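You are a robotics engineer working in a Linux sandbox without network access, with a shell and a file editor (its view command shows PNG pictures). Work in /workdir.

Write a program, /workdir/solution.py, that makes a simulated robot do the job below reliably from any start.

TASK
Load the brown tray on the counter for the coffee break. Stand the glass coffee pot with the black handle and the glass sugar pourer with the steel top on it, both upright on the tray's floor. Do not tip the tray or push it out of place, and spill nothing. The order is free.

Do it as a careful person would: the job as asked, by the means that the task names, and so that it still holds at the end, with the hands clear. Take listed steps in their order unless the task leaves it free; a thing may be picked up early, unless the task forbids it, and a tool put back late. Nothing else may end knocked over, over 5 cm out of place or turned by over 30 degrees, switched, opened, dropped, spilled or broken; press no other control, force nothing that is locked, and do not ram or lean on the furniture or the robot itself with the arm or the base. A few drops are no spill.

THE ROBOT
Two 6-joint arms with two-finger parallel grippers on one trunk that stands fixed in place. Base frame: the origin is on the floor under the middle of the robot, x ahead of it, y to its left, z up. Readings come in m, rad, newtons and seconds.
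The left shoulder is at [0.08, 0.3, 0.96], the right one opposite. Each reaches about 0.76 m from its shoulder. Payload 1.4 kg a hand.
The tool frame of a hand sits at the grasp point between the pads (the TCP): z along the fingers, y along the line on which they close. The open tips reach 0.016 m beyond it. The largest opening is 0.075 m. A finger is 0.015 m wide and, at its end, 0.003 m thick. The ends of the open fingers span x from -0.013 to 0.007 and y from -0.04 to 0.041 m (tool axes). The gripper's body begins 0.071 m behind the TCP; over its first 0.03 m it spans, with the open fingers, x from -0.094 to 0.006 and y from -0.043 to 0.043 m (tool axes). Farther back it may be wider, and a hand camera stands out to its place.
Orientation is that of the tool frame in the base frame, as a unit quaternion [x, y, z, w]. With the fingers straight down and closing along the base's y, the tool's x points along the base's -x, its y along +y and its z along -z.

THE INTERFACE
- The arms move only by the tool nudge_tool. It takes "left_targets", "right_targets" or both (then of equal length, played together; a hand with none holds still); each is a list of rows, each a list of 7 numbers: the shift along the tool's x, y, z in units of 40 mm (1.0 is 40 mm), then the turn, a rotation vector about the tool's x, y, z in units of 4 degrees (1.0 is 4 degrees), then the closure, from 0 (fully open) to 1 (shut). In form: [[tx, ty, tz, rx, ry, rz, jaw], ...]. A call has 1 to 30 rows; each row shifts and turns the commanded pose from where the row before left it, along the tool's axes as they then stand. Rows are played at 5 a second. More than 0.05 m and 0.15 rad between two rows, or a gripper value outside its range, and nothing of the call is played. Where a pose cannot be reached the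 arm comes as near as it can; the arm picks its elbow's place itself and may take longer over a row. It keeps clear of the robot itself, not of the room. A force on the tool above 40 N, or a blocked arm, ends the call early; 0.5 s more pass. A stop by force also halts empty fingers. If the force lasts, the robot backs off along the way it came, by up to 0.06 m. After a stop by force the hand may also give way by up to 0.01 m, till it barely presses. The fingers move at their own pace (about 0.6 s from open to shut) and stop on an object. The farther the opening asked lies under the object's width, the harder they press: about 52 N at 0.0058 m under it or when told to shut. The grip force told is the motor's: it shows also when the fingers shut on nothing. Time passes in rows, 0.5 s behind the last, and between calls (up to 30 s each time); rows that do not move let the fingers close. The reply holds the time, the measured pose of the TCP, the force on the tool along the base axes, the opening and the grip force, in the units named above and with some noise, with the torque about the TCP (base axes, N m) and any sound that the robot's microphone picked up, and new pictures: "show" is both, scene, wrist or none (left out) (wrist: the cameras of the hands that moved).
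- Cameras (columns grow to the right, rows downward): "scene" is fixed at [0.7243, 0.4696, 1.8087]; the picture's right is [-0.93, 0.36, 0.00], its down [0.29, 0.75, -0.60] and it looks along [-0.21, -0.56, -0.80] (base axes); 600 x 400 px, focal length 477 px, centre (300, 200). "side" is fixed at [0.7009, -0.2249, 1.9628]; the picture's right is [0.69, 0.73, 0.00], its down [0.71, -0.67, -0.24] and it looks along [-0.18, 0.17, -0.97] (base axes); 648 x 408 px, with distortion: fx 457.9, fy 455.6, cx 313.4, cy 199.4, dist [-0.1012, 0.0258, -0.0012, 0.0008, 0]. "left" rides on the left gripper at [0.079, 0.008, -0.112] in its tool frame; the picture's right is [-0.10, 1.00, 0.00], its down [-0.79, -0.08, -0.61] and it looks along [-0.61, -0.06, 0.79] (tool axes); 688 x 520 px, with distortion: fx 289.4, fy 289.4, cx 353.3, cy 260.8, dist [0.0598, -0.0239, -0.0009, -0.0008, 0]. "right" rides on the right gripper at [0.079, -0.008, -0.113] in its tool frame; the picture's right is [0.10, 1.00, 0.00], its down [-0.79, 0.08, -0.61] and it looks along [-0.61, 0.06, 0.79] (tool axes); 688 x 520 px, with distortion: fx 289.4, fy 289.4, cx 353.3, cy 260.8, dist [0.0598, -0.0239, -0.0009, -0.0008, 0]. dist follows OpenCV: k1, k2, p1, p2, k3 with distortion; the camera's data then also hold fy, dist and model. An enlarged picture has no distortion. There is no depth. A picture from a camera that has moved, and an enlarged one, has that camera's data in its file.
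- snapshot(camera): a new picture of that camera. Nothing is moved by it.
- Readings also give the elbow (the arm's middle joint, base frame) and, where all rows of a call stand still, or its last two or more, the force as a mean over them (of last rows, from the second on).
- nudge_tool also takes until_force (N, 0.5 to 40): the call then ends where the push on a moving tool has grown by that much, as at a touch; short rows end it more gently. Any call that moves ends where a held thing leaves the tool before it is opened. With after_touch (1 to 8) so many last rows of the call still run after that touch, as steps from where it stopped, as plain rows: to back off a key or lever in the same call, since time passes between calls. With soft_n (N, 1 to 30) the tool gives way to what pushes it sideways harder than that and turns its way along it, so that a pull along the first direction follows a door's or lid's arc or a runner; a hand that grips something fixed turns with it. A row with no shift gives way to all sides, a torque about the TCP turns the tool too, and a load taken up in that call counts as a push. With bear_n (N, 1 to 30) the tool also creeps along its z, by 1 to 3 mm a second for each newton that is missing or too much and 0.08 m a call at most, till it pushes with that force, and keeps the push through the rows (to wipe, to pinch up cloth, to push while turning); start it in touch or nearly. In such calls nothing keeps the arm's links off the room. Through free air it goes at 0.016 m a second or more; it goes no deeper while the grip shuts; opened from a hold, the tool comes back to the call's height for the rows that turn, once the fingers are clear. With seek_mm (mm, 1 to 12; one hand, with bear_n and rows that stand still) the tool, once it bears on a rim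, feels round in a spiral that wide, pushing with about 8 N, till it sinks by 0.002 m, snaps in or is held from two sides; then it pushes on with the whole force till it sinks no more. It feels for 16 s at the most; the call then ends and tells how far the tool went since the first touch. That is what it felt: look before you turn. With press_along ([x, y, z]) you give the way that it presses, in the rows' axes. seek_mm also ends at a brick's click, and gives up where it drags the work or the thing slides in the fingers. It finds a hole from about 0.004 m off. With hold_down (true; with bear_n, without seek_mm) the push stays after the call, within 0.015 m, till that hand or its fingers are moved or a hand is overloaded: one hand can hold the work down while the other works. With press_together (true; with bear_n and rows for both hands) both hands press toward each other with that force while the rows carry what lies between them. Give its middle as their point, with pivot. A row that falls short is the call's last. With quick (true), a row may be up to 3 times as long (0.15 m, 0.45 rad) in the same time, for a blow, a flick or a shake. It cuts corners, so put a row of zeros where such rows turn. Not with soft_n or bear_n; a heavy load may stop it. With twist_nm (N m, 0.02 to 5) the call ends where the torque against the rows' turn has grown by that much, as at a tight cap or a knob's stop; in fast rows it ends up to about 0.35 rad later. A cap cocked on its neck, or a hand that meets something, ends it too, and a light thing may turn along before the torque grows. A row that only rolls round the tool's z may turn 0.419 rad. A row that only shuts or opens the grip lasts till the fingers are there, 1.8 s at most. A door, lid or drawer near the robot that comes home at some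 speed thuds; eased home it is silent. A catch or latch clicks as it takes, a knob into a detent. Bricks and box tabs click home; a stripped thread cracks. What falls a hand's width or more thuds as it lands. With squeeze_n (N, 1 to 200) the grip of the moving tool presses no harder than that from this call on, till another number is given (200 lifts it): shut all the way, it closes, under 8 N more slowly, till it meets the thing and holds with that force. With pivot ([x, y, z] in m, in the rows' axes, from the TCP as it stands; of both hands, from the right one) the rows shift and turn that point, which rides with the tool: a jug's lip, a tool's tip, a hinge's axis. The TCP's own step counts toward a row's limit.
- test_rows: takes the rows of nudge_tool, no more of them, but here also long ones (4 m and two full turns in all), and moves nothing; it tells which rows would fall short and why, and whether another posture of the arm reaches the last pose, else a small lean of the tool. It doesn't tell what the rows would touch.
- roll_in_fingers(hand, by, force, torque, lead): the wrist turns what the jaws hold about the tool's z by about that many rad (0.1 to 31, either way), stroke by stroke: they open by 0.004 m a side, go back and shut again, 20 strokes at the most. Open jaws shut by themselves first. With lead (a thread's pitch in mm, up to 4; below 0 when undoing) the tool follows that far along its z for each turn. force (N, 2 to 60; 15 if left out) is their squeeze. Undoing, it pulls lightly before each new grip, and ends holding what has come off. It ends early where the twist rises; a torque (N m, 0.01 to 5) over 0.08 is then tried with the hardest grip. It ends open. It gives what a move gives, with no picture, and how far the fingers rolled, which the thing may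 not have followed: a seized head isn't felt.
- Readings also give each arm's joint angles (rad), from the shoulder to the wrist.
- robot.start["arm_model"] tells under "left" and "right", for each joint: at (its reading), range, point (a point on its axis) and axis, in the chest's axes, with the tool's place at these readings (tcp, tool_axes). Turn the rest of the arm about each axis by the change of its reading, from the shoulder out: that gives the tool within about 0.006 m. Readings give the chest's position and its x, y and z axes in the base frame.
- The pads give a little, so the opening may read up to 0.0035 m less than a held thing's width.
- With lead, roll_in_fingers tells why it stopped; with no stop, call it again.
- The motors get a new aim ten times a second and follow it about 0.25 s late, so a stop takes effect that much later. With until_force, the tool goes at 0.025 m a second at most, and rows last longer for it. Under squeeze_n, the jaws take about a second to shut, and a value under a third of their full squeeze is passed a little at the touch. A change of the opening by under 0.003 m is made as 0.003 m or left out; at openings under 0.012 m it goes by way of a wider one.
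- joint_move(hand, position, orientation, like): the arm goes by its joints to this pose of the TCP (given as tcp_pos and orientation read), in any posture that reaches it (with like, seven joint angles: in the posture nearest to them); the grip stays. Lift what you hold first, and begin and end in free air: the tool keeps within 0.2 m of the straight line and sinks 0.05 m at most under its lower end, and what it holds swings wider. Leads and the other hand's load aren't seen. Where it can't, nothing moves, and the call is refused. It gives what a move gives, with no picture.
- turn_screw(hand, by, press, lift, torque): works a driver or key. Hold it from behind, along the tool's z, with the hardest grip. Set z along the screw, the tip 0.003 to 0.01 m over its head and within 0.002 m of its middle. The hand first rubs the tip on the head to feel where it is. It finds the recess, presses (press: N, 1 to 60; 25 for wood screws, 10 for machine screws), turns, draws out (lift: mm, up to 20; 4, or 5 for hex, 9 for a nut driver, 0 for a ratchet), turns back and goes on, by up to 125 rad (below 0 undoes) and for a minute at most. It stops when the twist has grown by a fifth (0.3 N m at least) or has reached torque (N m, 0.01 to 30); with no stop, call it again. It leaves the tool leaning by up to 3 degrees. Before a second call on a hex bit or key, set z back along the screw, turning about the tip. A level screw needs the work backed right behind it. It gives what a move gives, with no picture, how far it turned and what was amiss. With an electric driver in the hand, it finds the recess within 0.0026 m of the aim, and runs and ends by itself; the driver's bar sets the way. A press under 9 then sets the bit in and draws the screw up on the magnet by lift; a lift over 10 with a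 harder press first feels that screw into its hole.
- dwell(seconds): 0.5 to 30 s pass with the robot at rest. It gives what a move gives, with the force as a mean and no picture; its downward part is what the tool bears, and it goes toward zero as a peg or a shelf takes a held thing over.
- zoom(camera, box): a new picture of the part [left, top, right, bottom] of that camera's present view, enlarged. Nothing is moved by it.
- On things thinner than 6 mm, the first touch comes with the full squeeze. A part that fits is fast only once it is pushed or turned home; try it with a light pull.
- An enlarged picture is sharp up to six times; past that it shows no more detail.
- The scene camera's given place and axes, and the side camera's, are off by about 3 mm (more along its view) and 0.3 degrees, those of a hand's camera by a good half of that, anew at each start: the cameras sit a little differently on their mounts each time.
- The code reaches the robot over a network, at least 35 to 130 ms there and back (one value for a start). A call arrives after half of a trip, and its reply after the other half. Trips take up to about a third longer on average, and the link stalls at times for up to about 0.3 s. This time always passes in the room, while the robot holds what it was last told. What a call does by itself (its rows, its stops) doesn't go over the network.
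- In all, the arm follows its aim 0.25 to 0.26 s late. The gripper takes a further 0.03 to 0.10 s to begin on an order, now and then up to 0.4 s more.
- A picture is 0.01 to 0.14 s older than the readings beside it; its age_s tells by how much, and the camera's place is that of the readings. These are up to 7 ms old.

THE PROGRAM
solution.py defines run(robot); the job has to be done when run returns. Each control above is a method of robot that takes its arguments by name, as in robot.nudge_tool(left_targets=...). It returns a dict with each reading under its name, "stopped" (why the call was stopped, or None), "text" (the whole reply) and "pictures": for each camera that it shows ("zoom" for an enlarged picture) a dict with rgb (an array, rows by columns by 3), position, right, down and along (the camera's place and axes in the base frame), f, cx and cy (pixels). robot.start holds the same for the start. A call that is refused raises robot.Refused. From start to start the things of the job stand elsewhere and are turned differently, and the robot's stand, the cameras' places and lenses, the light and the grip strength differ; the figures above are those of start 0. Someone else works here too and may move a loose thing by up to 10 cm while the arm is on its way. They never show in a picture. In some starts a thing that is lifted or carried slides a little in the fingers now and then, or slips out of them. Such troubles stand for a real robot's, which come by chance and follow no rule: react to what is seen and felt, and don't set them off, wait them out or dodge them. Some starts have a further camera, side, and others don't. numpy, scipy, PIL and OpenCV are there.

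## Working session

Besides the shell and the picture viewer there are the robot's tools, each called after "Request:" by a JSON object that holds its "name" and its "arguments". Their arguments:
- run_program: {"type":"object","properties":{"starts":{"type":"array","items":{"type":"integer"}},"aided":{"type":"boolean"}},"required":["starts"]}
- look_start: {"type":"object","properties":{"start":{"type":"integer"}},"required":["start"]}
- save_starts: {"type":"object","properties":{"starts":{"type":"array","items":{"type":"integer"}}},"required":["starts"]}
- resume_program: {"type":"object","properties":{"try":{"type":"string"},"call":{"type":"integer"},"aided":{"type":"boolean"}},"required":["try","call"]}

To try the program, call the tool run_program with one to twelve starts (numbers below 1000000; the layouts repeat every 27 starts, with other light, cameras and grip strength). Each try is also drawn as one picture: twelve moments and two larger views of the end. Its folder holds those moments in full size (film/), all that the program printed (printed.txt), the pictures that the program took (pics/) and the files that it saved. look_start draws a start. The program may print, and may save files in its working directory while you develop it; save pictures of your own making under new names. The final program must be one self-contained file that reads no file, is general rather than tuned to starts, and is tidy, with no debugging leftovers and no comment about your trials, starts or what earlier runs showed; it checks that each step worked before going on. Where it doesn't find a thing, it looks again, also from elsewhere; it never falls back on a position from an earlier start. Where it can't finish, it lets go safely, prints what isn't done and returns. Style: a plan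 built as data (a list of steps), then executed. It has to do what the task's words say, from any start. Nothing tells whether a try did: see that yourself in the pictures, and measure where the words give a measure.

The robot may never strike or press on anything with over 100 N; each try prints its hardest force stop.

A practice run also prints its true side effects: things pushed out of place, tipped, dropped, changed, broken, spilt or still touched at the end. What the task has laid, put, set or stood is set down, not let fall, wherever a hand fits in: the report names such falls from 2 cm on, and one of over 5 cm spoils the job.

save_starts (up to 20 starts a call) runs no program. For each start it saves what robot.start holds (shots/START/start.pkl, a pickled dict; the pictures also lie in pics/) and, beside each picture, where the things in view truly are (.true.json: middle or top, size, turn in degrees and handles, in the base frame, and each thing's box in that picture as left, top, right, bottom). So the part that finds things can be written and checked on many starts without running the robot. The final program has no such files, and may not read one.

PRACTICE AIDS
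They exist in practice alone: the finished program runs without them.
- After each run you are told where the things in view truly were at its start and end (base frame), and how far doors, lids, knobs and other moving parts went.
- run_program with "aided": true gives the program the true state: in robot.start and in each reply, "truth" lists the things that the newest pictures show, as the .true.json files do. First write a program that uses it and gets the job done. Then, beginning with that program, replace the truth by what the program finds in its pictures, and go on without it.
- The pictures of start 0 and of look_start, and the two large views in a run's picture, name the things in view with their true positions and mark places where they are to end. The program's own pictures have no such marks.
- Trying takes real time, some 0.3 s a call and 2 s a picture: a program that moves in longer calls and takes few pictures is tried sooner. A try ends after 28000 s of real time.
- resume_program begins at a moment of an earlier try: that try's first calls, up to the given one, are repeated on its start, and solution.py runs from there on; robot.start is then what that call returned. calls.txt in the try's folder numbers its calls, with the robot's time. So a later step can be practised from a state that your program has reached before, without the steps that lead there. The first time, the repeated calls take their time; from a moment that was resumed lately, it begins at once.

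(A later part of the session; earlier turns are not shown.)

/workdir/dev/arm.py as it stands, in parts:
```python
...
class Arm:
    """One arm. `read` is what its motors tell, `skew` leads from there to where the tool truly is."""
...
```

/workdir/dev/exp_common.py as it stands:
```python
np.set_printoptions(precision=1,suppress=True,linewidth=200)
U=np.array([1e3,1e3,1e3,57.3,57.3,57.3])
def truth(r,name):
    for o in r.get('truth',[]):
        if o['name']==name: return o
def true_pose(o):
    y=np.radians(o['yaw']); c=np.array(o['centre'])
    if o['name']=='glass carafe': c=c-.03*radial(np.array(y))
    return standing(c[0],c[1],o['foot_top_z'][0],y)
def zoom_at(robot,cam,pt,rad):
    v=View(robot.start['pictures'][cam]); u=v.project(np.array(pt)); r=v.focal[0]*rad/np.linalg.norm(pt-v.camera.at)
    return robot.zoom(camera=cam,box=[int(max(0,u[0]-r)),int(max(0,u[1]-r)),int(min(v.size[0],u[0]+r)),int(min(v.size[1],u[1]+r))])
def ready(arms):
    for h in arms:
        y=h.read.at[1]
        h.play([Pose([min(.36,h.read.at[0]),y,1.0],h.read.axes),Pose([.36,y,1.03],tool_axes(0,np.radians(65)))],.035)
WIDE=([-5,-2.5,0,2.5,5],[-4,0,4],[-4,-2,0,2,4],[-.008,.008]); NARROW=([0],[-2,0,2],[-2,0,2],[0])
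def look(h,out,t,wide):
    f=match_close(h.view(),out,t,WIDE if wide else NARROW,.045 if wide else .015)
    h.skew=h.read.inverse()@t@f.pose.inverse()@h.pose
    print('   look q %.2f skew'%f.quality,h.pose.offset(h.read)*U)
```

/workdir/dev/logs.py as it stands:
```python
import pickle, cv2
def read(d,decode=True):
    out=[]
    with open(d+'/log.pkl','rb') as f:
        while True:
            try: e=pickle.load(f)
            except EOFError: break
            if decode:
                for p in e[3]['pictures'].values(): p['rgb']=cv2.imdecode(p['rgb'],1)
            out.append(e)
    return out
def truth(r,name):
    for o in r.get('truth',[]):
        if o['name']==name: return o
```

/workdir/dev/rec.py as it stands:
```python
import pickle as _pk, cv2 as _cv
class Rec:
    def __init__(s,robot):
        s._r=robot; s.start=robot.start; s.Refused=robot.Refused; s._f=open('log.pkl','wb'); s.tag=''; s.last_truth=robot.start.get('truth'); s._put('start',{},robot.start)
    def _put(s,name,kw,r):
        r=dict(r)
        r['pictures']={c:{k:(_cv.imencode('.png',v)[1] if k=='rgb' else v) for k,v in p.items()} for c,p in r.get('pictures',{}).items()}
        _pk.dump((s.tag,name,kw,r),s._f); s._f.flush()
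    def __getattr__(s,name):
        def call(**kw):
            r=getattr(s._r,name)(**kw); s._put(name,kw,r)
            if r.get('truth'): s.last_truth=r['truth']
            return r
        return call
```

View /workdir/start0/pics/000_scene.png

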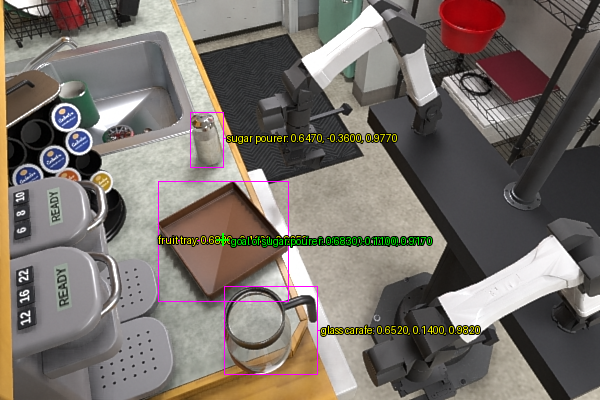

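```bash
cd /workdir/dev; cat > /tmp/l8.py <<'E'
import sys; sys.path.insert(0,'/workdir/dev')
import logs, numpy as np
np.set_printoptions(precision=4,suppress=True,linewidth=200)
L=logs.read('/workdir/runs/008_start7',False)
for i,(tag,name,kw,r) in enumerate(L):
    if name=='nudge_tool' and i<110:
        rows=np.array(kw['left_targets'])
        print(i,tag,len(rows),'jaw',rows[-1,6],'t',r['time'],r['left_tcp_pos'],'w',r['left_width'],r['left_finger_force'],r['left_contact_force'],r['left_moment'],'STOP' if r['stopped'] else '')
        if r['stopped']: print('   ',r['text'][:600].replace('\n',' | '))
E
python3 /tmp/l8.py
```

```text
1  20 jaw 0.0 t 4.6 [0.36, 0.2972, 1.0308] w 0.075 0.1 [3.1, 0.7, 3.8] [-0.02, 0.12, -0.01] 
3 0.072 0.134 75 6 jaw 0.0 t 6.4 [0.4466, 0.2413, 1.04] w 0.075 0.1 [-6.0, 1.4, -3.7] [-0.02, -0.03, 0.01] 
4 0.072 0.134 75 1 jaw 0.0 t 7.2 [0.4505, 0.2393, 1.0437] w 0.075 0.0 [-4.6, 3.2, -2.3] [0.02, 0.01, -0.1] 
8 0.072 0.134 75 3 jaw 0.0 t 9.8 [0.4938, 0.2388, 1.064] w 0.075 0.1 [-7.0, 0.6, -2.9] [0.03, -0.02, 0.05] 
9 0.072 0.134 75 1 jaw 0.0 t 10.5 [0.4955, 0.238, 1.0661] w 0.075 0.1 [-2.8, 0.1, 0.5] [0.11, 0.07, 0.0] 
13 0.072 0.134 75 1 jaw 0.0 t 12.4 [0.4951, 0.2382, 1.0658] w 0.075 0.0 [0.3, -1.0, 1.9] [-0.05, 0.13, 0.02] 
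16 0.072 0.134 75 7 jaw 0.0 t 15.3 [0.5496, 0.2414, 1.0695] w 0.075 0.0 [-4.2, 0.2, -0.8] [-0.04, -0.04, 0.04] 
17 0.072 0.134 75 1 jaw 0.0 t 16.1 [0.5539, 0.2405, 1.067] w 0.075 0.0 [-3.5, 0.7, -1.5] [-0.04, -0.03, 0.02] 
19 0.072 0.134 75 2 jaw 1.0 t 18.3 [0.5545, 0.2402, 1.0683] w 0.0174 54.6 [-2.6, 0.2, 0.3] [-0.01, -0.15, 0.06] 
22 0.072 0.134 75 16 jaw 1.0 t 22.9 [0.5552, 0.2389, 1.1077] w 0.0174 55.0 [-0.5, 0.7, -7.1] [-0.03, 0.02, 0.0] 
25 0.072 0.134 75 2 jaw 1.0 t 25.3 [0.5477, 0.2398, 1.0884] w 0.0174 55.0 [2.6, -0.4, -1.2] [-0.04, 0.01, 0.0] STOP
    time: 25.3 | left_tcp_pos: [0.5477, 0.2398, 1.0884] | left_orientation: [-0.015, 0.807, -0.029, 0.59] | left_contact_force: [2.6, -0.4, -1.2] | left_moment: [-0.04, 0.01, 0.0] | left_width: 0.0174 | left_finger_force: 55.0 | left_joint angles: [0.152, 0.017, 0.0, 1.878, -0.016, 1.686, 0.105] | left_elbow: [0.084, 0.296, 1.224] | right_tcp_pos: [0.397, -0.2985, 0.8843] | right_orientation: [-0.002, 1.0, 0.004, 0.001] | right_contact_force: [1.1, 1.0, 0.4] | right_moment: [-0.02, -0.04, -0.05] | right_width: 0.075 | right_finger_force: 0.1 | right_joint angles: [0.0, 0.466, 0.0, 1.63, 1.044, 1.562, -0.003] | right_elbow: [0.19
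26 0.072 0.134 75 5 jaw 1.0 t 26.9 [0.557, 0.2406, 1.1067] w 0.0174 54.9 [-3.9, 0.8, -4.1] [-0.03, 0.09, 0.05] 
29 0.072 0.134 75 19 jaw 1.0 t 32.1 [0.5601, 0.2395, 1.1027] w 0.0174 54.9 [4.6, -1.4, -1.4] [-0.06, 0.16, 0.02] 
32 0.072 0.134 75 9 jaw 1.0 t 35.5 [0.5623, 0.2407, 1.0753] w 0.0174 55.5 [-0.4, -1.5, 0.9] [-0.02, 0.18, 0.02] 
35 0.072 0.134 75 2 jaw 0.0 t 37.7 [0.567, 0.2411, 1.0898] w 0.075 0.1 [-0.9, -0.4, -0.9] [0.03, 0.06, 0.01] 
36 0.072 0.134 75 6 jaw 0.0 t 39.4 [0.4799, 0.2415, 1.0872] w 0.075 0.0 [4.4, -0.2, 3.4] [0.05, 0.09, -0.05] 
38 0.072 0.13 65 3 jaw 0.0 t 40.6 [0.4632, 0.2399, 1.0748] w 0.075 0.1 [-0.4, 0.7, -3.8] [0.02, -0.05, -0.04] 
39 0.072 0.13 65 3 jaw 0.0 t 41.9 [0.4495, 0.2409, 1.0642] w 0.075 0.0 [-0.7, 1.6, -0.5] [0.01, 0.02, -0.08] 
43 0.072 0.13 65 4 jaw 0.0 t 44.3 [0.5122, 0.2363, 1.0839] w 0.075 0.1 [-6.4, 0.5, -2.7] [0.04, 0.06, 0.02] 
44 0.072 0.13 65 4 jaw 0.0 t 45.6 [0.5076, 0.237, 1.0624] w 0.075 0.0 [-2.8, 1.1, -1.3] [0.01, -0.03, 0.01] 
48 0.072 0.13 65 2 jaw 0.0 t 47.5 [0.5151, 0.2376, 1.0782] w 0.075 0.1 [0.9, -0.6, -3.1] [-0.02, -0.04, 0.01] 
49 0.072 0.13 65 3 jaw 0.0 t 48.7 [0.5069, 0.2395, 1.0685] w 0.075 0.1 [3.4, -1.9, -0.9] [-0.05, -0.12, 0.05] 
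52 0.072 0.13 65 7 jaw 0.0 t 51.6 [0.5607, 0.2364, 1.0676] w 0.075 0.0 [-6.6, 0.4, -2.0] [0.0, -0.08, 0.06] 
53 0.072 0.13 65 1 jaw 0.0 t 52.5 [0.5651, 0.2374, 1.063] w 0.075 0.1 [-8.1, 1.6, -2.9] [0.0, -0.11, 0.01] 
55 0.072 0.13 65 1 jaw 0.0 t 54.2 [0.5639, 0.2395, 1.0589] w 0.075 0.0 [7.0, -2.8, 2.6] [-0.01, 0.14, 0.06] 
56 0.072 0.13 65 1 jaw 0.0 t 54.9 [0.56, 0.2405, 1.055] w 0.075 0.1 [6.5, -2.4, 1.6] [0.02, 0.01, 0.08] 
57 0.072 0.13 65 1 jaw 0.0 t 55.7 [0.5598, 0.2398, 1.0607] w 0.075 0.1 [1.6, -0.2, -0.1] [-0.01, 0.03, 0.0] 
58 0.072 0.13 65 2 jaw 1.0 t 57.0 [0.5599, 0.24, 1.0606] w 0.0176 55.0 [3.5, -1.0, 1.2] [0.01, -0.07, 0.06] 
61 0.072 0.13 65 20 jaw 1.0 t 61.6 [0.5717, 0.2395, 1.1435] w 0.0 42.1 [-0.2, -0.3, 0.6] [-0.01, 0.02, 0.03] STOP
    time: 61.6 | left_tcp_pos: [0.5717, 0.2395, 1.1435] | left_orientation: [-0.021, 0.76, -0.048, 0.648] | left_contact_force: [-0.2, -0.3, 0.6] | left_moment: [-0.01, 0.02, 0.03] | left_width: 0.0 | left_finger_force: 42.1 | left_joint angles: [0.136, 0.047, 0.0, 1.759, -0.079, 1.66, 0.117] | left_elbow: [0.0918, 0.296, 1.2239] | right_tcp_pos: [0.397, -0.2986, 0.8843] | right_orientation: [-0.002, 1.0, 0.004, 0.001] | right_contact_force: [-0.5, -0.7, 0.5] | right_moment: [-0.01, 0.0, 0.01] | right_width: 0.075 | right_finger_force: 0.0 | right_joint angles: [0.0, 0.466, 0.0, 1.63, 1.044, 1.562, -0.003] | right_elbow: [0.1991
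64 0.072 0.13 65 5 jaw 1.0 t 64.1 [0.5549, 0.2402, 1.1137] w 0.0 42.3 [-1.8, 0.7, -0.7] [0.03, -0.03, -0.06] 
65 0.072 0.13 65 1 jaw 1.0 t 64.8 [0.5601, 0.241, 1.108] w 0.0 42.2 [-7.0, 1.1, -4.7] [-0.02, -0.06, 0.0] 
68 0.072 0.13 65 19 jaw 1.0 t 70.1 [0.5629, 0.2393, 1.1033] w 0.0 42.0 [4.1, -1.5, 3.0] [-0.02, 0.02, 0.08] 
71 0.072 0.13 65 13 jaw 1.0 t 74.1 [0.5474, 0.2436, 1.0448] w 0.0 42.6 [0.6, -1.1, 3.1] [0.04, -0.01, 0.03] 
74 0.072 0.13 65 2 jaw 0.0 t 76.4 [0.5454, 0.2444, 1.0417] w 0.075 0.1 [-2.4, -0.1, -0.3] [0.0, 0.0, 0.08] 
75 0.072 0.13 65 6 jaw 0.0 t 78.1 [0.4586, 0.2411, 1.0374] w 0.075 0.0 [4.5, 0.0, 1.4] [-0.01, 0.0, -0.06] 
77 0.08 0.125 70 7 jaw 0.0 t 80.2 [0.4684, 0.1541, 1.0562] w 0.075 0.1 [-2.2, 3.4, -2.5] [-0.01, -0.01, -0.05] 
81 0.08 0.125 70 3 jaw 0.0 t 82.3 [0.5191, 0.1705, 1.0542] w 0.075 0.2 [-4.9, 2.7, -2.5] [0.06, -0.07, 0.03] 
82 0.08 0.125 70 1 jaw 0.0 t 83.1 [0.5193, 0.1706, 1.0497] w 0.075 0.1 [-5.1, 3.6, -2.1] [0.01, -0.06, 0.0] 
86 0.08 0.125 70 1 jaw 0.0 t 84.8 [0.5216, 0.1713, 1.053] w 0.075 0.0 [1.3, -1.1, 1.6] [-0.02, 0.1, -0.05] 
87 0.08 0.125 70 1 jaw 0.0 t 85.5 [0.5192, 0.1734, 1.0456] w 0.075 0.0 [3.9, -2.6, 0.9] [0.01, 0.02, 0.03] 
90 0.08 0.125 70 7 jaw 0.0 t 88.5 [0.5696, 0.2014, 1.0587] w 0.075 0.1 [-8.8, 3.1, -3.3] [-0.07, -0.09, 0.1] 
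91 0.08 0.125 70 2 jaw 0.0 t 89.4 [0.5722, 0.1993, 1.05] w 0.075 0.1 [-4.2, 1.9, -0.5] [0.0, 0.01, 0.03] 
92 0.08 0.125 70 1 jaw 0.0 t 90.2 [0.5747, 0.1992, 1.0521] w 0.075 0.0 [-6.1, 1.8, -2.0] [0.01, 0.03, 0.03] 
94 0.08 0.125 70 1 jaw 0.0 t 91.8 [0.5759, 0.1982, 1.0547] w 0.075 0.1 [-0.1, 0.7, -1.1] [-0.07, -0.05, 0.0] 
95 0.08 0.125 70 1 jaw 0.0 t 92.6 [0.5736, 0.1999, 1.0472] w 0.075 0.1 [-1.9, 1.1, -1.9] [-0.06, -0.07, -0.08] 
96 0.08 0.125 70 1 jaw 0.0 t 93.3 [0.5736, 0.2002, 1.0491] w 0.075 0.1 [8.6, -3.9, 2.0] [0.0, 0.07, -0.03] 
97 0.08 0.125 70 2 jaw 1.0 t 94.7 [0.5736, 0.2013, 1.0502] w 0.0171 54.5 [1.8, -0.4, -0.5] [-0.07, -0.07, 0.02] 
100 0.08 0.125 70 14 jaw 1.0 t 99.0 [0.5748, 0.2012, 1.0939] w 0.0171 54.4 [0.3, 0.0, -7.1] [-0.09, 0.03, 0.03] 
103 0.08 0.125 70 1 jaw 1.0 t 100.7 [0.574, 0.2009, 1.0992] w 0.0171 55.4 [3.0, -1.6, -5.2] [-0.11, 0.06, 0.04] 
106 0.08 0.125 70 19 jaw 1.0 t 103.2 [0.5739, 0.1717, 1.1456] w 0.0 38.8 [0.3, -0.7, 1.1] [0.0, -0.01, -0.01] STOP
    time: 103.2 | left_tcp_pos: [0.5739, 0.1717, 1.1456] | left_orientation: [-0.232, 0.747, 0.057, 0.621] | left_contact_force: [0.3, -0.7, 1.1] | left_moment: [0.0, -0.01, -0.01] | left_width: 0.0 | left_finger_force: 38.8 | left_joint angles: [0.45, 0.269, 0.0, 1.407, 0.225, 2.386, 0.454] | left_elbow: [0.1412, 0.2609, 1.2139] | right_tcp_pos: [0.397, -0.2986, 0.8843] | right_orientation: [-0.002, 1.0, 0.004, 0.001] | right_contact_force: [-0.2, 0.2, 0.3] | right_moment: [-0.02, -0.01, 0.01] | right_width: 0.075 | right_finger_force: 0.0 | right_joint angles: [0.0, 0.466, 0.0, 1.63, 1.044, 1.562, -0.003] | right_elbow: [0.199
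109 0.08 0.125 70 17 jaw 1.0 t 108.5 [0.5725, 0.2011, 1.0519] w 0.0 38.8 [5.8, -4.0, 1.6] [0.0, 0.06, 0.01] 
```

```bash
cd /workdir/dev; cat > /tmp/l8.py <<'E'
import sys; sys.path.insert(0,'/workdir/dev')
import logs, numpy as np
np.set_printoptions(precision=4,suppress=True,linewidth=200)
L=logs.read('/workdir/runs/008_start7',False)
for i,(tag,name,kw,r) in enumerate(L):
    if name=='nudge_tool' and i<110 and r['stopped']:
        print(i,r['stopped'],'\n   ',r['text'].split('chest axes')[1].replace('\n',' | '))
    if i<112 and i>55 and r.get('truth'):
        o=logs.truth(r,'glass carafe')
        print(i,name,r.get('time'),o and (o['centre'],o['yaw'],o['tilt'],o['foot_top_z']))
print(L[1][3].keys())
E
python3 /tmp/l8.py; ls /workdir/runs/008_start7 /workdir/runs/008_start7/film
```

```text
25 stopped in row 2 (left hand): the arm was blocked; the commanded pose is now the measured one 
    : [[1.0, 0.0, 0.0], [0.0, 1.0, 0.0], [0.0, 0.0, 1.0]] | stops so far: 1 | stopped in row 2 (left hand): the arm was blocked; the commanded pose is now the measured one
56 nudge_tool 54.9 ([0.606, 0.239, 0.982], 180.0, 0, [0.91, 1.053])
57 nudge_tool 55.7 ([0.606, 0.239, 0.982], 180.0, 0, [0.91, 1.053])
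58 nudge_tool 57.0 ([0.606, 0.239, 0.982], 180.0, 0, [0.91, 1.054])
59 snapshot None ([0.606, 0.239, 0.982], 180.0, 0, [0.91, 1.054])
60 zoom None ([0.606, 0.239, 0.982], 180.0, 0, [0.91, 1.054])
61 stopped in row 15 (left hand): the held thing left the tool; the commanded pose is now the measured one 
    : [[1.0, 0.0, 0.0], [0.0, 1.0, 0.0], [0.0, 0.0, 1.0]] | stops so far: 1 | stopped in row 15 (left hand): the held thing left the tool; the commanded pose is now the measured one
61 nudge_tool 61.6 ([0.621, 0.237, 0.982], -176.0, 0, [0.91, 1.053])
62 snapshot None ([0.621, 0.237, 0.982], -176.0, 0, [0.91, 1.053])
63 zoom None ([0.621, 0.237, 0.982], -176.0, 0, [0.91, 1.053])
64 nudge_tool 64.1 ([0.621, 0.237, 0.982], -176.0, 0, [0.91, 1.053])
65 nudge_tool 64.8 ([0.621, 0.237, 0.982], -176.0, 0, [0.91, 1.053])
66 snapshot None ([0.621, 0.237, 0.982], -176.0, 0, [0.91, 1.053])
67 zoom None ([0.621, 0.237, 0.982], -176.0, 0, [0.91, 1.053])
68 nudge_tool 70.1 ([0.621, 0.237, 0.982], -176.0, 0, [0.91, 1.053])
69 snapshot None ([0.621, 0.237, 0.982], -176.0, 0, [0.91, 1.053])
70 zoom None ([0.621, 0.237, 0.982], -176.0, 0, [0.91, 1.053])
71 nudge_tool 74.1 ([0.623, 0.236, 0.982], -175.0, 0, [0.91, 1.053])
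72 snapshot None ([0.623, 0.236, 0.982], -175.0, 0, [0.91, 1.053])
73 zoom None ([0.623, 0.236, 0.982], -175.0, 0, [0.91, 1.053])
74 nudge_tool 76.4 ([0.619, 0.222, 0.982], -155.0, 0, [0.91, 1.053])
75 nudge_tool 78.1 ([0.619, 0.222, 0.982], -155.0, 0, [0.91, 1.053])
76 snapshot None ([0.619, 0.222, 0.982], -155.0, 0, [0.91, 1.053])
77 nudge_tool 80.2 ([0.619, 0.222, 0.982], -155.0, 0, [0.91, 1.053])
78 snapshot None ([0.619, 0.222, 0.982], -155.0, 0, [0.91, 1.053])
79 snapshot None ([0.619, 0.222, 0.982], -155.0, 0, [0.91, 1.053])
80 snapshot None ([0.619, 0.222, 0.982], -155.0, 0, [0.91, 1.053])
81 nudge_tool 82.3 ([0.619, 0.222, 0.982], -155.0, 0, [0.91, 1.053])
82 nudge_tool 83.1 ([0.619, 0.222, 0.982], -155.0, 0, [0.91, 1.053])
83 snapshot None ([0.619, 0.222, 0.982], -155.0, 0, [0.91, 1.053])
84 snapshot None ([0.619, 0.222, 0.982], -155.0, 0, [0.91, 1.053])
85 snapshot None ([0.619, 0.222, 0.982], -155.0, 0, [0.91, 1.053])
86 nudge_tool 84.8 ([0.619, 0.222, 0.982], -155.0, 0, [0.91, 1.053])
87 nudge_tool 85.5 ([0.619, 0.222, 0.982], -155.0, 0, [0.91, 1.053])
88 snapshot None ([0.619, 0.222, 0.982], -155.0, 0, [0.91, 1.053])
89 snapshot None ([0.619, 0.222, 0.982], -155.0, 0, [0.91, 1.053])
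90 nudge_tool 88.5 ([0.619, 0.222, 0.982], -155.0, 0, [0.91, 1.053])
91 nudge_tool 89.4 ([0.619, 0.222, 0.982], -155.0, 0, [0.91, 1.053])
92 nudge_tool 90.2 ([0.619, 0.222, 0.982], -155.0, 0, [0.91, 1.053])
93 snapshot None ([0.619, 0.222, 0.982], -155.0, 0, [0.91, 1.053])
94 nudge_tool 91.8 ([0.619, 0.222, 0.982], -155.0, 0, [0.91, 1.053])
95 nudge_tool 92.6 ([0.619, 0.222, 0.982], -155.0, 0, [0.91, 1.053])
96 nudge_tool 93.3 ([0.619, 0.222, 0.982], -155.0, 0, [0.91, 1.053])
97 nudge_tool 94.7 ([0.619, 0.221, 0.982], -154.0, 0, [0.91, 1.054])
98 snapshot None ([0.619, 0.221, 0.982], -154.0, 0, [0.91, 1.054])
99 zoom None ([0.619, 0.221, 0.982], -154.0, 0, [0.91, 1.053])
100 nudge_tool 99.0 ([0.618, 0.221, 1.023], -155.0, 1, [0.949, 1.097])
101 snapshot None ([0.618, 0.221, 1.023], -155.0, 1, [0.949, 1.097])
102 zoom None ([0.618, 0.221, 1.023], -155.0, 1, [0.949, 1.097])
103 nudge_tool 100.7 ([0.618, 0.221, 1.028], -155.0, 1, [0.954, 1.101])
104 snapshot None ([0.618, 0.221, 1.028], -155.0, 1, [0.954, 1.101])
105 zoom None ([0.618, 0.221, 1.028], -155.0, 1, [0.955, 1.102])
106 stopped in row 4 (left hand): the held thing left the tool; the commanded pose is now the measured one 
    : [[1.0, 0.0, 0.0], [0.0, 1.0, 0.0], [0.0, 0.0, 1.0]] | stops so far: 1 | stopped in row 4 (left hand): the held thing left the tool; the commanded pose is now the measured one
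106 nudge_tool 103.2 ([0.219, 0.18, 0.162], -160.0, 76, [0.054, 0.27])
107 snapshot None ([0.239, 0.208, 0.138], 113.0, 88, [0.039, 0.237])
108 zoom None ([0.231, 0.425, 0.046], 60.0, 92, [-0.051, 0.143])
109 nudge_tool 108.5 ([0.231, 0.425, 0.046], 60.0, 92, [-0.051, 0.143])
110 snapshot None ([0.231, 0.425, 0.046], 60.0, 92, [-0.051, 0.143])
111 zoom None ([0.231, 0.425, 0.046], 60.0, 92, [-0.051, 0.143])
dict_keys(['stopped', 'text', 'time', 'left_tcp_pos', 'left_orientation', 'left_contact_force', 'left_moment', 'left_width', 'left_finger_force', 'left_joint angles', 'left_elbow', 'right_tcp_pos', 'right_orientation', 'right_contact_force', 'right_moment', 'right_width', 'right_finger_force', 'right_joint angles', 'right_elbow', "left joints allow a turn about the tool's z of", 'chest position', 'chest axes', 'truth', 'pictures'])
/workdir/runs/008_start7:
calls.txt
film
film.png
log.pkl
pics
printed.txt
solution.py

/workdir/runs/008_start7/film:
00_0s.png
01_11s.png
02_24s.png
03_42s.png
04_49s.png
05_76s.png
06_83s.png
07_99s.png
08_119s.png
09_135s.png
10_152s.png
11_188s.png
```

```bash
cd /workdir; cat > /tmp/e.py <<'E'

def run(robot):
    L=Arm(robot,'left'); L.jaw=1.0
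    def rep(r):
        o=truth(r,'glass carafe'); print(r.get('time'),r['left_tcp_pos'],r['left_width'],r['stopped'],o and (o['centre'],o['yaw'],o['tilt'],o['foot_top_z']))
    rep(robot.start)
    robot.snapshot(camera='left'); zoom_at(robot,'scene',np.array([.58,.2,1.06]),.08)
    for i in range(3): rep(robot.dwell(seconds=2))
    for i in range(8):
        r=robot.nudge_tool(left_targets=[[0,-.1 if i<4 else -.25,0,0,0,0,1.0]]); rep(r)
        if r['stopped']: break
    for i in range(2): rep(robot.dwell(seconds=.5))
E
cat dev/vision.py dev/arm.py dev/exp_common.py dev/rec.py /tmp/e.py > solution.py; sed -n 100,108p runs/008_start7/calls.txt; head -3 runs/008_start7/calls.txt
```

```text
100 99.0 s nudge_tool
101 99.0 s snapshot
102 99.9 s zoom
103 100.7 s nudge_tool
104 100.7 s snapshot
105 101.6 s zoom
106 103.2 s nudge_tool
107 103.3 s snapshot
108 104.2 s zoom
1 4.6 s nudge_tool
2 4.7 s snapshot
3 6.4 s nudge_tool
```

Request:
{"name": "resume_program", "arguments": {"try": "008_start7", "call": 103, "aided": true}}

```text
start 7: the program crashed; ended at 101 s after 1 calls; force stops 0; side effects: carafe is still touched; picture: runs/009_start7/film.png
truly, at the start (base frame, m): glass carafe middle [0.602, 0.24, 0.982], turned 180.0 degrees; fruit tray middle [0.624, 0.041, 0.925], turned 176.0 degrees; sugar pourer middle [0.584, -0.148, 0.977], turned -95.0 degrees; dishwasher start key middle [0.474, -0.056, 0.826], slid to -0.0 (shut 0.0, open 0.002); dishwasher cancel key middle [0.474, 0.014, 0.826], slid to -0.0 (shut 0.0, open 0.002); spoon middle [0.726, -0.518, 0.751], turned -80.0 degrees
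truly, at the end (base frame, m): glass carafe middle [0.618, 0.221, 1.028], turned -155.0 degrees; fruit tray middle [0.624, 0.041, 0.925], turned 176.0 degrees; sugar pourer middle [0.584, -0.148, 0.977], turned -95.0 degrees; dishwasher start key middle [0.474, -0.056, 0.826], slid to -0.0 (shut 0.0, open 0.002); dishwasher cancel key middle [0.474, 0.014, 0.826], slid to -0.0 (shut 0.0, open 0.002); carafe brewer lid middle [0.905, 0.188, 1.215], turned to -0.0 degrees (shut 0.0, open 75.0); carafe brewer sixteen oz key middle [0.912, 0.187, 1.231], slid to -0.0 (shut 0.0, open 0.002); carafe brewer twelve oz key middle [0.912, 0.219, 1.231], slid to -0.0 (shut 0.0, open 0.002); carafe brewer twenty-two oz key middle [0.912, 0.155, 1.231], slid to -0.0 (shut 0.0, open 0.002); carafe brewer middle [0.962, 0.187, 1.055], turned -90.0 degrees; pod brewer lid middle [0.905, 0.046, 1.215], turned to -0.0 degrees (shut 0.0, open 75.0); pod brewer six oz key middle [0.912, 0.077, 1.231], slid to -0.0 (shut 0.0, open 0.002); pod brewer eight oz key middle [0.912, 0.045, 1.231], slid to -0.0 (shut 0.0, open 0.002); pod brewer ten oz key middle [0.912, 0.013, 1.231], slid to -0.0 (shut 0.0, open 0.002); pod brewer middle [0.962, 0.045, 1.055], turned -90.0 degrees; spoon middle [0.726, -0.518, 0.751], turned -80.0 degrees
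truly, parts that move: dishwasher start key slides from 0 (shut) to 2 (open) mm: -0 at the start, -0 to -0 on the way, -0 at the end; dishwasher cancel key slides from 0 (shut) to 2 (open) mm: -0 at the start, -0 to -0 on the way, -0 at the end; carafe brewer lid turns from 0 (shut) to 75 (open) degrees: -0 at the start, -0 to -0 on the way, -0 at the end; carafe brewer twelve oz key slides from 0 (shut) to 2 (open) mm: -0 at the start, -0 to -0 on the way, -0 at the end; carafe brewer sixteen oz key slides from 0 (shut) to 2 (open) mm: -0 at the start, -0 to -0 on the way, -0 at the end; carafe brewer twenty-two oz key slides from 0 (shut) to 2 (open) mm: -0 at the start, -0 to -0 on the way, -0 at the end; pod brewer six oz key slides from 0 (shut) to 2 (open) mm: -0 at the start, -0 to -0 on the way, -0 at the end; pod brewer lid turns from 0 (shut) to 75 (open) degrees: -0 at the start, -0 to -0 on the way, -0 at the end
100.7 [0.5741, 0.201, 1.0993] 0.0171 None ([0.618, 0.221, 1.028], -155.0, 1, [0.954, 1.101])
Traceback (most recent call last):
  File "solution.py", line 507, in run
    robot.snapshot(camera='left'); zoom_at(robot,'scene',np.array([.58,.2,1.06]),.08)
                                   ~~~~~~~^^^^^^^^^^^^^^^^^^^^^^^^^^^^^^^^^^^^^^^^^^^
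  File "solution.py", line 476, in zoom_at
    v=View(robot.start['pictures'][cam]); u=v.project(np.array(pt)); r=v.focal[0]*rad/np.linalg.norm(pt-v.camera.at)
           ~~~~~~~~~~~~~~~~~~~~~~~^^^^^
KeyError: 'scene'
```

```bash
cd /workdir; sed -i "s/robot.snapshot(camera='left'); zoom_at.*/robot.snapshot(camera='left')/" /tmp/e.py
cat dev/vision.py dev/arm.py dev/exp_common.py dev/rec.py /tmp/e.py > solution.py
```

```text
(no output)
```

Request:
{"name": "resume_program", "arguments": {"try": "008_start7", "call": 103, "aided": true}}

```text
start 7: the program ran to its end; ended at 112 s after 7 calls; force stops 0; side effects: none; picture: runs/010_start7/film.png
truly, at the start (base frame, m): glass carafe middle [0.602, 0.24, 0.982], turned 180.0 degrees; fruit tray middle [0.624, 0.041, 0.925], turned 176.0 degrees; sugar pourer middle [0.584, -0.148, 0.977], turned -95.0 degrees; dishwasher start key middle [0.474, -0.056, 0.826], slid to -0.0 (shut 0.0, open 0.002); dishwasher cancel key middle [0.474, 0.014, 0.826], slid to -0.0 (shut 0.0, open 0.002); spoon middle [0.726, -0.518, 0.751], turned -80.0 degrees
truly, at the end (base frame, m): glass carafe middle [0.603, 0.214, 0.982], turned -146.0 degrees; fruit tray middle [0.624, 0.041, 0.925], turned 176.0 degrees; sugar pourer middle [0.584, -0.148, 0.977], turned -95.0 degrees; dishwasher start key middle [0.474, -0.056, 0.826], slid to -0.0 (shut 0.0, open 0.002); dishwasher cancel key middle [0.474, 0.014, 0.826], slid to -0.0 (shut 0.0, open 0.002); carafe brewer lid middle [0.905, 0.188, 1.215], turned to -0.0 degrees (shut 0.0, open 75.0); carafe brewer sixteen oz key middle [0.912, 0.187, 1.231], slid to -0.0 (shut 0.0, open 0.002); carafe brewer twelve oz key middle [0.912,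 0.219, 1.231], slid to -0.0 (shut 0.0, open 0.002); carafe brewer twenty-two oz key middle [0.912, 0.155, 1.231], slid to -0.0 (shut 0.0, open 0.002); pod brewer six oz key middle [0.912, 0.077, 1.231], slid to -0.0 (shut 0.0, open 0.002); pod brewer lid middle [0.905, 0.046, 1.215], turned to -0.0 degrees (shut 0.0, open 75.0); carafe brewer middle [0.962, 0.187, 1.055], turned -90.0 degrees; pod brewer eight oz key middle [0.912, 0.045, 1.231], slid to -0.0 (shut 0.0, open 0.002); pod brewer ten oz key middle [0.912, 0.013, 1.231], slid to -0.0 (shut 0.0, open 0.002); pod brewer middle [0.962, 0.045, 1.055], turned -90.0 degrees; spoon middle [0.726, -0.518, 0.751], turned -80.0 degrees
truly, parts that move: dishwasher start key slides from 0 (shut) to 2 (open) mm: -0 at the start, -0 to -0 on the way, -0 at the end; dishwasher cancel key slides from 0 (shut) to 2 (open) mm: -0 at the start, -0 to -0 on the way, -0 at the end; carafe brewer lid turns from 0 (shut) to 75 (open) degrees: -0 at the start, -0 to -0 on the way, -0 at the end; carafe brewer sixteen oz key slides from 0 (shut) to 2 (open) mm: -0 at the start, -0 to -0 on the way, -0 at the end; carafe brewer twelve oz key slides from 0 (shut) to 2 (open) mm: -0 at the start, -0 to -0 on the way, -0 at the end; carafe brewer twenty-two oz key slides from 0 (shut) to 2 (open) mm: -0 at the start, -0 to -0 on the way, -0 at the end; pod brewer lid turns from 0 (shut) to 75 (open) degrees: -0 at the start, -0 to -0 on the way, -0 at the end; pod brewer six oz key slides from 0 (shut) to 2 (open) mm: -0 at the start, -0 to -0 on the way, -0 at the end
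100.7 [0.5741, 0.201, 1.0993] 0.0171 None ([0.618, 0.221, 1.028], -155.0, 1, [0.954, 1.101])
103.3 [0.5739, 0.2004, 1.0996] 0.0171 None ([0.618, 0.221, 1.029], -155.0, 1, [0.955, 1.102])
105.8 [0.5739, 0.2004, 1.0999] 0.0171 None ([0.618, 0.221, 1.029], -155.0, 1, [0.955, 1.102])
108.3 [0.5739, 0.2003, 1.1002] 0.0171 None ([0.618, 0.22, 1.029], -155.0, 1, [0.956, 1.103])
109.8 [0.5806, 0.1983, 1.1217] 0.0 stopped in row 1 (left hand): the held thing left the tool; the commanded pose is now the measured one ([0.603, 0.214, 0.982], -146.0, 0, [0.91, 1.053])
110.9 [0.5806, 0.1982, 1.1218] 0.0 None ([0.603, 0.214, 0.982], -146.0, 0, [0.91, 1.053])
111.9 [0.5806, 0.1982, 1.1218] 0.0 None ([0.603, 0.214, 0.982], -146.0, 0, [0.91, 1.053])
```

```bash
cd /workdir/dev; cat > /tmp/l8.py <<'E'
import sys; sys.path.insert(0,'/workdir/dev')
import logs, numpy as np
np.set_printoptions(precision=3,suppress=True,linewidth=200)
L=logs.read('/workdir/runs/008_start7',False)
for i in (22,25,26):
    print(i,np.array(L[i][2]['left_targets'])[-6:], L[i][3]['left_joint angles'])
m=L[0][3]['arm_model']['left']; print(m)
for e in L:
    if e[1]=='zoom': print(e[2],{k:(v if k!='rgb' else None) for k,v in e[3]['pictures']['zoom'].items()}); import cv2; print(cv2.imdecode(e[3]['pictures']['zoom']['rgb'],1).shape); break
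E
python3 /tmp/l8.py
cd /workdir; cat > /tmp/e.py <<'E'

def run(robot):
    def rep(r):
        o=truth(r,'glass carafe'); print(r.get('time'),r['left_tcp_pos'],r['left_joint angles'],r['stopped'],o and (o['tilt'],o['foot_top_z'][0]))
    rep(robot.start)
    print(robot.test_rows(left_targets=[[0,0,0,0,0,0,1.0]]))
    print(robot.test_rows(left_targets=[[0,0,20,0,0,0,1.0]])['text'])
    for rows in ([[-.1,0,0,0,0,0,1.]]*2,[[0,0,0,0,-.15,0,1.]]*3,[[-.3,0,0,0,0,0,1.]]*2,[[.3,0,0,0,0,0,1.]]*2,[[-.3,0,0,0,0,0,1.]]*2):
        r=robot.nudge_tool(left_targets=rows); rep(r)
        if r['stopped']: break
E
cat dev/vision.py dev/arm.py dev/exp_common.py dev/rec.py /tmp/e.py > solution.py
```

```text
22 [[-0.171 -0.015 -0.021  0.    -0.001 -0.     1.   ]
 [-0.155 -0.014 -0.019  0.    -0.001 -0.     1.   ]
 [-0.138 -0.012 -0.017  0.    -0.001 -0.     1.   ]
 [-0.122 -0.011 -0.015  0.    -0.001 -0.     1.   ]
 [-0.11  -0.01  -0.014  0.    -0.001 -0.     1.   ]
 [-0.104 -0.009 -0.013  0.    -0.001 -0.     1.   ]] [0.154, 0.01, 0.0, 1.887, -0.108, 1.691, 0.103]
25 [[-0.135  0.002 -0.01   0.009 -0.184 -0.037  1.   ]
 [-0.135  0.001 -0.009  0.009 -0.184 -0.037  1.   ]] [0.152, 0.017, 0.0, 1.878, -0.016, 1.686, 0.105]
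26 [[-0.123 -0.007 -0.001  0.016 -0.259 -0.03   1.   ]
 [-0.173 -0.01   0.002  0.023 -0.364 -0.042  1.   ]
 [-0.204 -0.013  0.008  0.027 -0.429 -0.05   1.   ]
 [-0.173 -0.011  0.012  0.023 -0.364 -0.042  1.   ]
 [-0.123 -0.008  0.012  0.016 -0.259 -0.03   1.   ]] [0.148, 0.019, 0.0, 1.88, -0.105, 1.686, 0.105]
{'at': [0.00454, 0.46583, 0.0, 1.627, 1.04144, 1.56451, -0.00436], 'range': [[-2.58309, 3.01942], [-1.53589, 2.05949], [0.0, 0.0], [0.03491, 3.05433], [-1.53589, 1.53589], [0.03491, 3.10669], [-2.05949, 2.05949]], 'point': [[0.06, 0.3, -0.0409], [0.08, 0.2999, 0.0], [0.08, 0.2999, 0.0], [0.1986, 0.2993, 0.2359], [0.4409, 0.2983, 0.1657], [0.4809, 0.2981, 0.092], [0.4417, 0.298, 0.0564]], 'axis': [[0.0, 0.0, -1.0], [0.0045, 1.0, 0.0], [0.0, 0.0, 0.0], [0.0045, 1.0, 0.0], [0.0045, 1.0, 0.0], [1.0, -0.0045, 0.0073], [-0.0073, 0.0064, 1.0]], 'slides': [False, False, False, False, False, False, False], 'tcp': [0.3986, 0.2976, -0.0749], 'tool_axes': [[-0.9999, 0.0088, -0.0073], [0.0089, 0.9999, -0.0063], [0.0073, -0.0064, -1.0]]}
{'camera': 'scene', 'box': [155, 202, 287, 334]} {'position': array([0.301, 0.521, 1.691]), 'right': array([-0.899, -0.437,  0.   ]), 'down': array([-0.345,  0.711, -0.612]), 'along': array([ 0.268, -0.551, -0.791]), 'f': 1263.7, 'cx': 539.4, 'cy': -6.1, 'age_s': 0.046, 'rgb': None}
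(400, 600, 3)
```

Request:
{"name": "resume_program", "arguments": {"try": "008_start7", "call": 22, "aided": true}}

```text
start 7: the program ran to its end; ended at 28 s after 7 calls; force stops 0; side effects: carafe is still touched; picture: runs/011_start7/film.png
truly, at the start (base frame, m): glass carafe middle [0.602, 0.24, 0.982], turned 180.0 degrees; fruit tray middle [0.624, 0.041, 0.925], turned 176.0 degrees; sugar pourer middle [0.584, -0.148, 0.977], turned -95.0 degrees; dishwasher start key middle [0.474, -0.056, 0.826], slid to -0.0 (shut 0.0, open 0.002); dishwasher cancel key middle [0.474, 0.014, 0.826], slid to -0.0 (shut 0.0, open 0.002); spoon middle [0.726, -0.518, 0.751], turned -80.0 degrees
truly, at the end (base frame, m): glass carafe middle [0.602, 0.239, 1.053], turned 180.0 degrees; fruit tray middle [0.624, 0.041, 0.925], turned 176.0 degrees; sugar pourer middle [0.584, -0.148, 0.977], turned -95.0 degrees; dishwasher start key middle [0.474, -0.056, 0.826], slid to -0.0 (shut 0.0, open 0.002); dishwasher cancel key middle [0.474, 0.014, 0.826], slid to -0.0 (shut 0.0, open 0.002); carafe brewer lid middle [0.905, 0.188, 1.215], turned to -0.0 degrees (shut 0.0, open 75.0); carafe brewer twelve oz key middle [0.912, 0.219, 1.231], slid to -0.0 (shut 0.0, open 0.002); carafe brewer sixteen oz key middle [0.912, 0.187, 1.231], slid to -0.0 (shut 0.0, open 0.002); carafe brewer twenty-two oz key middle [0.912, 0.155, 1.231], slid to -0.0 (shut 0.0, open 0.002); pod brewer six oz key middle [0.912, 0.077, 1.231], slid to -0.0 (shut 0.0, open 0.002); pod brewer lid middle [0.905, 0.046, 1.215], turned to -0.0 degrees (shut 0.0, open 75.0); carafe brewer middle [0.962, 0.187, 1.055], turned -90.0 degrees; pod brewer eight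 oz key middle [0.912, 0.045, 1.231], slid to -0.0 (shut 0.0, open 0.002); pod brewer ten oz key middle [0.912, 0.013, 1.231], slid to -0.0 (shut 0.0, open 0.002); spoon middle [0.726, -0.518, 0.751], turned -80.0 degrees; pod brewer middle [0.962, 0.045, 1.055], turned -90.0 degrees
truly, parts that move: dishwasher start key slides from 0 (shut) to 2 (open) mm: -0 at the start, -0 to -0 on the way, -0 at the end; dishwasher cancel key slides from 0 (shut) to 2 (open) mm: -0 at the start, -0 to -0 on the way, -0 at the end; carafe brewer lid turns from 0 (shut) to 75 (open) degrees: -0 at the start, -0 to -0 on the way, -0 at the end; carafe brewer twelve oz key slides from 0 (shut) to 2 (open) mm: -0 at the start, -0 to -0 on the way, -0 at the end; carafe brewer sixteen oz key slides from 0 (shut) to 2 (open) mm: -0 at the start, -0 to -0 on the way, -0 at the end; carafe brewer twenty-two oz key slides from 0 (shut) to 2 (open) mm: -0 at the start, -0 to -0 on the way, -0 at the end; pod brewer six oz key slides from 0 (shut) to 2 (open) mm: -0 at the start, -0 to -0 on the way, -0 at the end; pod brewer lid turns from 0 (shut) to 75 (open) degrees: -0 at the start, -0 to -0 on the way, -0 at the end
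, 1.0, 0.0], 'pivot': [0.992, 0.187, 1.209], 'now': -0.0, 'shut_open': [0.0, 75.0]}, {'name': 'carafe brewer twelve oz key', 'centre': [0.912, 0.219, 1.231], 'handles': [[0.912, 0.219, 1.232]], 'moves': 'slides', 'axis': [0.0, 0.0, -1.0], 'now': -0.0, 'shut_open': [0.0, 0.002]}, {'name': 'carafe brewer sixteen oz key', 'centre': [0.912, 0.187, 1.231], 'handles': [[0.912, 0.187, 1.232]], 'moves': 'slides', 'axis': [0.0, 0.0, -1.0], 'now': -0.0, 'shut_open': [0.0, 0.002]}, {'name': 'carafe brewer twenty-two oz key', 'centre': [0.912, 0.155, 1.231], 'handles': [[0.912, 0.155, 1.232]], 'moves': 'slides', 'axis': [0.0, 0.0, -1.0], 'now': -0.0, 'shut_open': [0.0, 0.002]}, {'name': 'carafe brewer', 'centre': [0.962, 0.187, 1.055], 'size': [0.145, 0.35, 0.29], 'yaw': -90.0, 'tilt': 0, 'foot_top_z': [0.91, 1.2]}, {'name': 'pod brewer six oz key', 'centre': [0.912, 0.077, 1.231], 'handles': [[0.912, 0.077, 1.232]], 'moves': 'slides', 'axis': [0.0, 0.0, -1.0], 'now': -0.0, 'shut_open': [0.0, 0.002]}, {'name': 'pod brewer lid', 'centre': [0.905, 0.046, 1.215], 'handles': [[0.804, 0.045, 1.209]], 'moves': 'turns', 'axis': [0.0, 1.0, 0.0], 'pivot': [0.992, 0.045, 1.209], 'now': -0.0, 'shut_open': [0.0, 75.0]}, {'name': 'pod brewer eight oz key', 'centre': [0.912, 0.045, 1.231], 'handles': [[0.912, 0.045, 1.232]], 'moves': 'slides', 'axis': [0.0, 0.0, -1.0], 'now': -0.0, 'shut_open': [0.0, 0.002]}, {'name': 'spoon', 'centre': [0.726, -0.518, 0.751], 'size': [0.145, 0.024, 0.005], 'yaw': -80.0, 'tilt': 0, 'foot_top_z': [0.748, 0.754]}, {'name': 'pod brewer ten oz key', 'centre': [0.912, 0.013, 1.231], 'handles': [[0.912, 0.013, 1.232]], 'moves': 'slides', 'axis': [0.0, 0.0, -1.0], 'now': -0.0, 'shut_open': [0.0, 0.002]}, {'name': 'pod brewer', 'centre': [0.962, 0.045, 1.055], 'size': [0.135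, 0.35, 0.29], 'yaw': -90.0, 'tilt': 0, 'foot_top_z': [0.91, 1.2]}], 'pictures': {}}
left hand would fall short: row 1 (row 1: the arm is stretched; short by 0.593 m and 0.0 rad; no clear posture reaches the last pose from here)
24.0 [0.5564, 0.24, 1.1177] [0.15, 0.01, 0.0, 1.85, -0.079, 1.689, 0.103] None (5, 0.946)
25.1 [0.558, 0.2398, 1.1234] [0.152, 0.007, 0.0, 1.859, -0.112, 1.689, 0.098] None (3, 0.955)
26.1 [0.559, 0.2413, 1.1426] [0.147, 0.009, 0.0, 1.782, -0.038, 1.684, 0.098] None (3, 0.974)
27.0 [0.5567, 0.2398, 1.1234] [0.15, 0.003, 0.0, 1.861, -0.105, 1.686, 0.098] None (3, 0.954)
28.0 [0.5583, 0.2411, 1.144] [0.147, 0.005, 0.0, 1.784, -0.038, 1.684, 0.098] None (3, 0.976)
```

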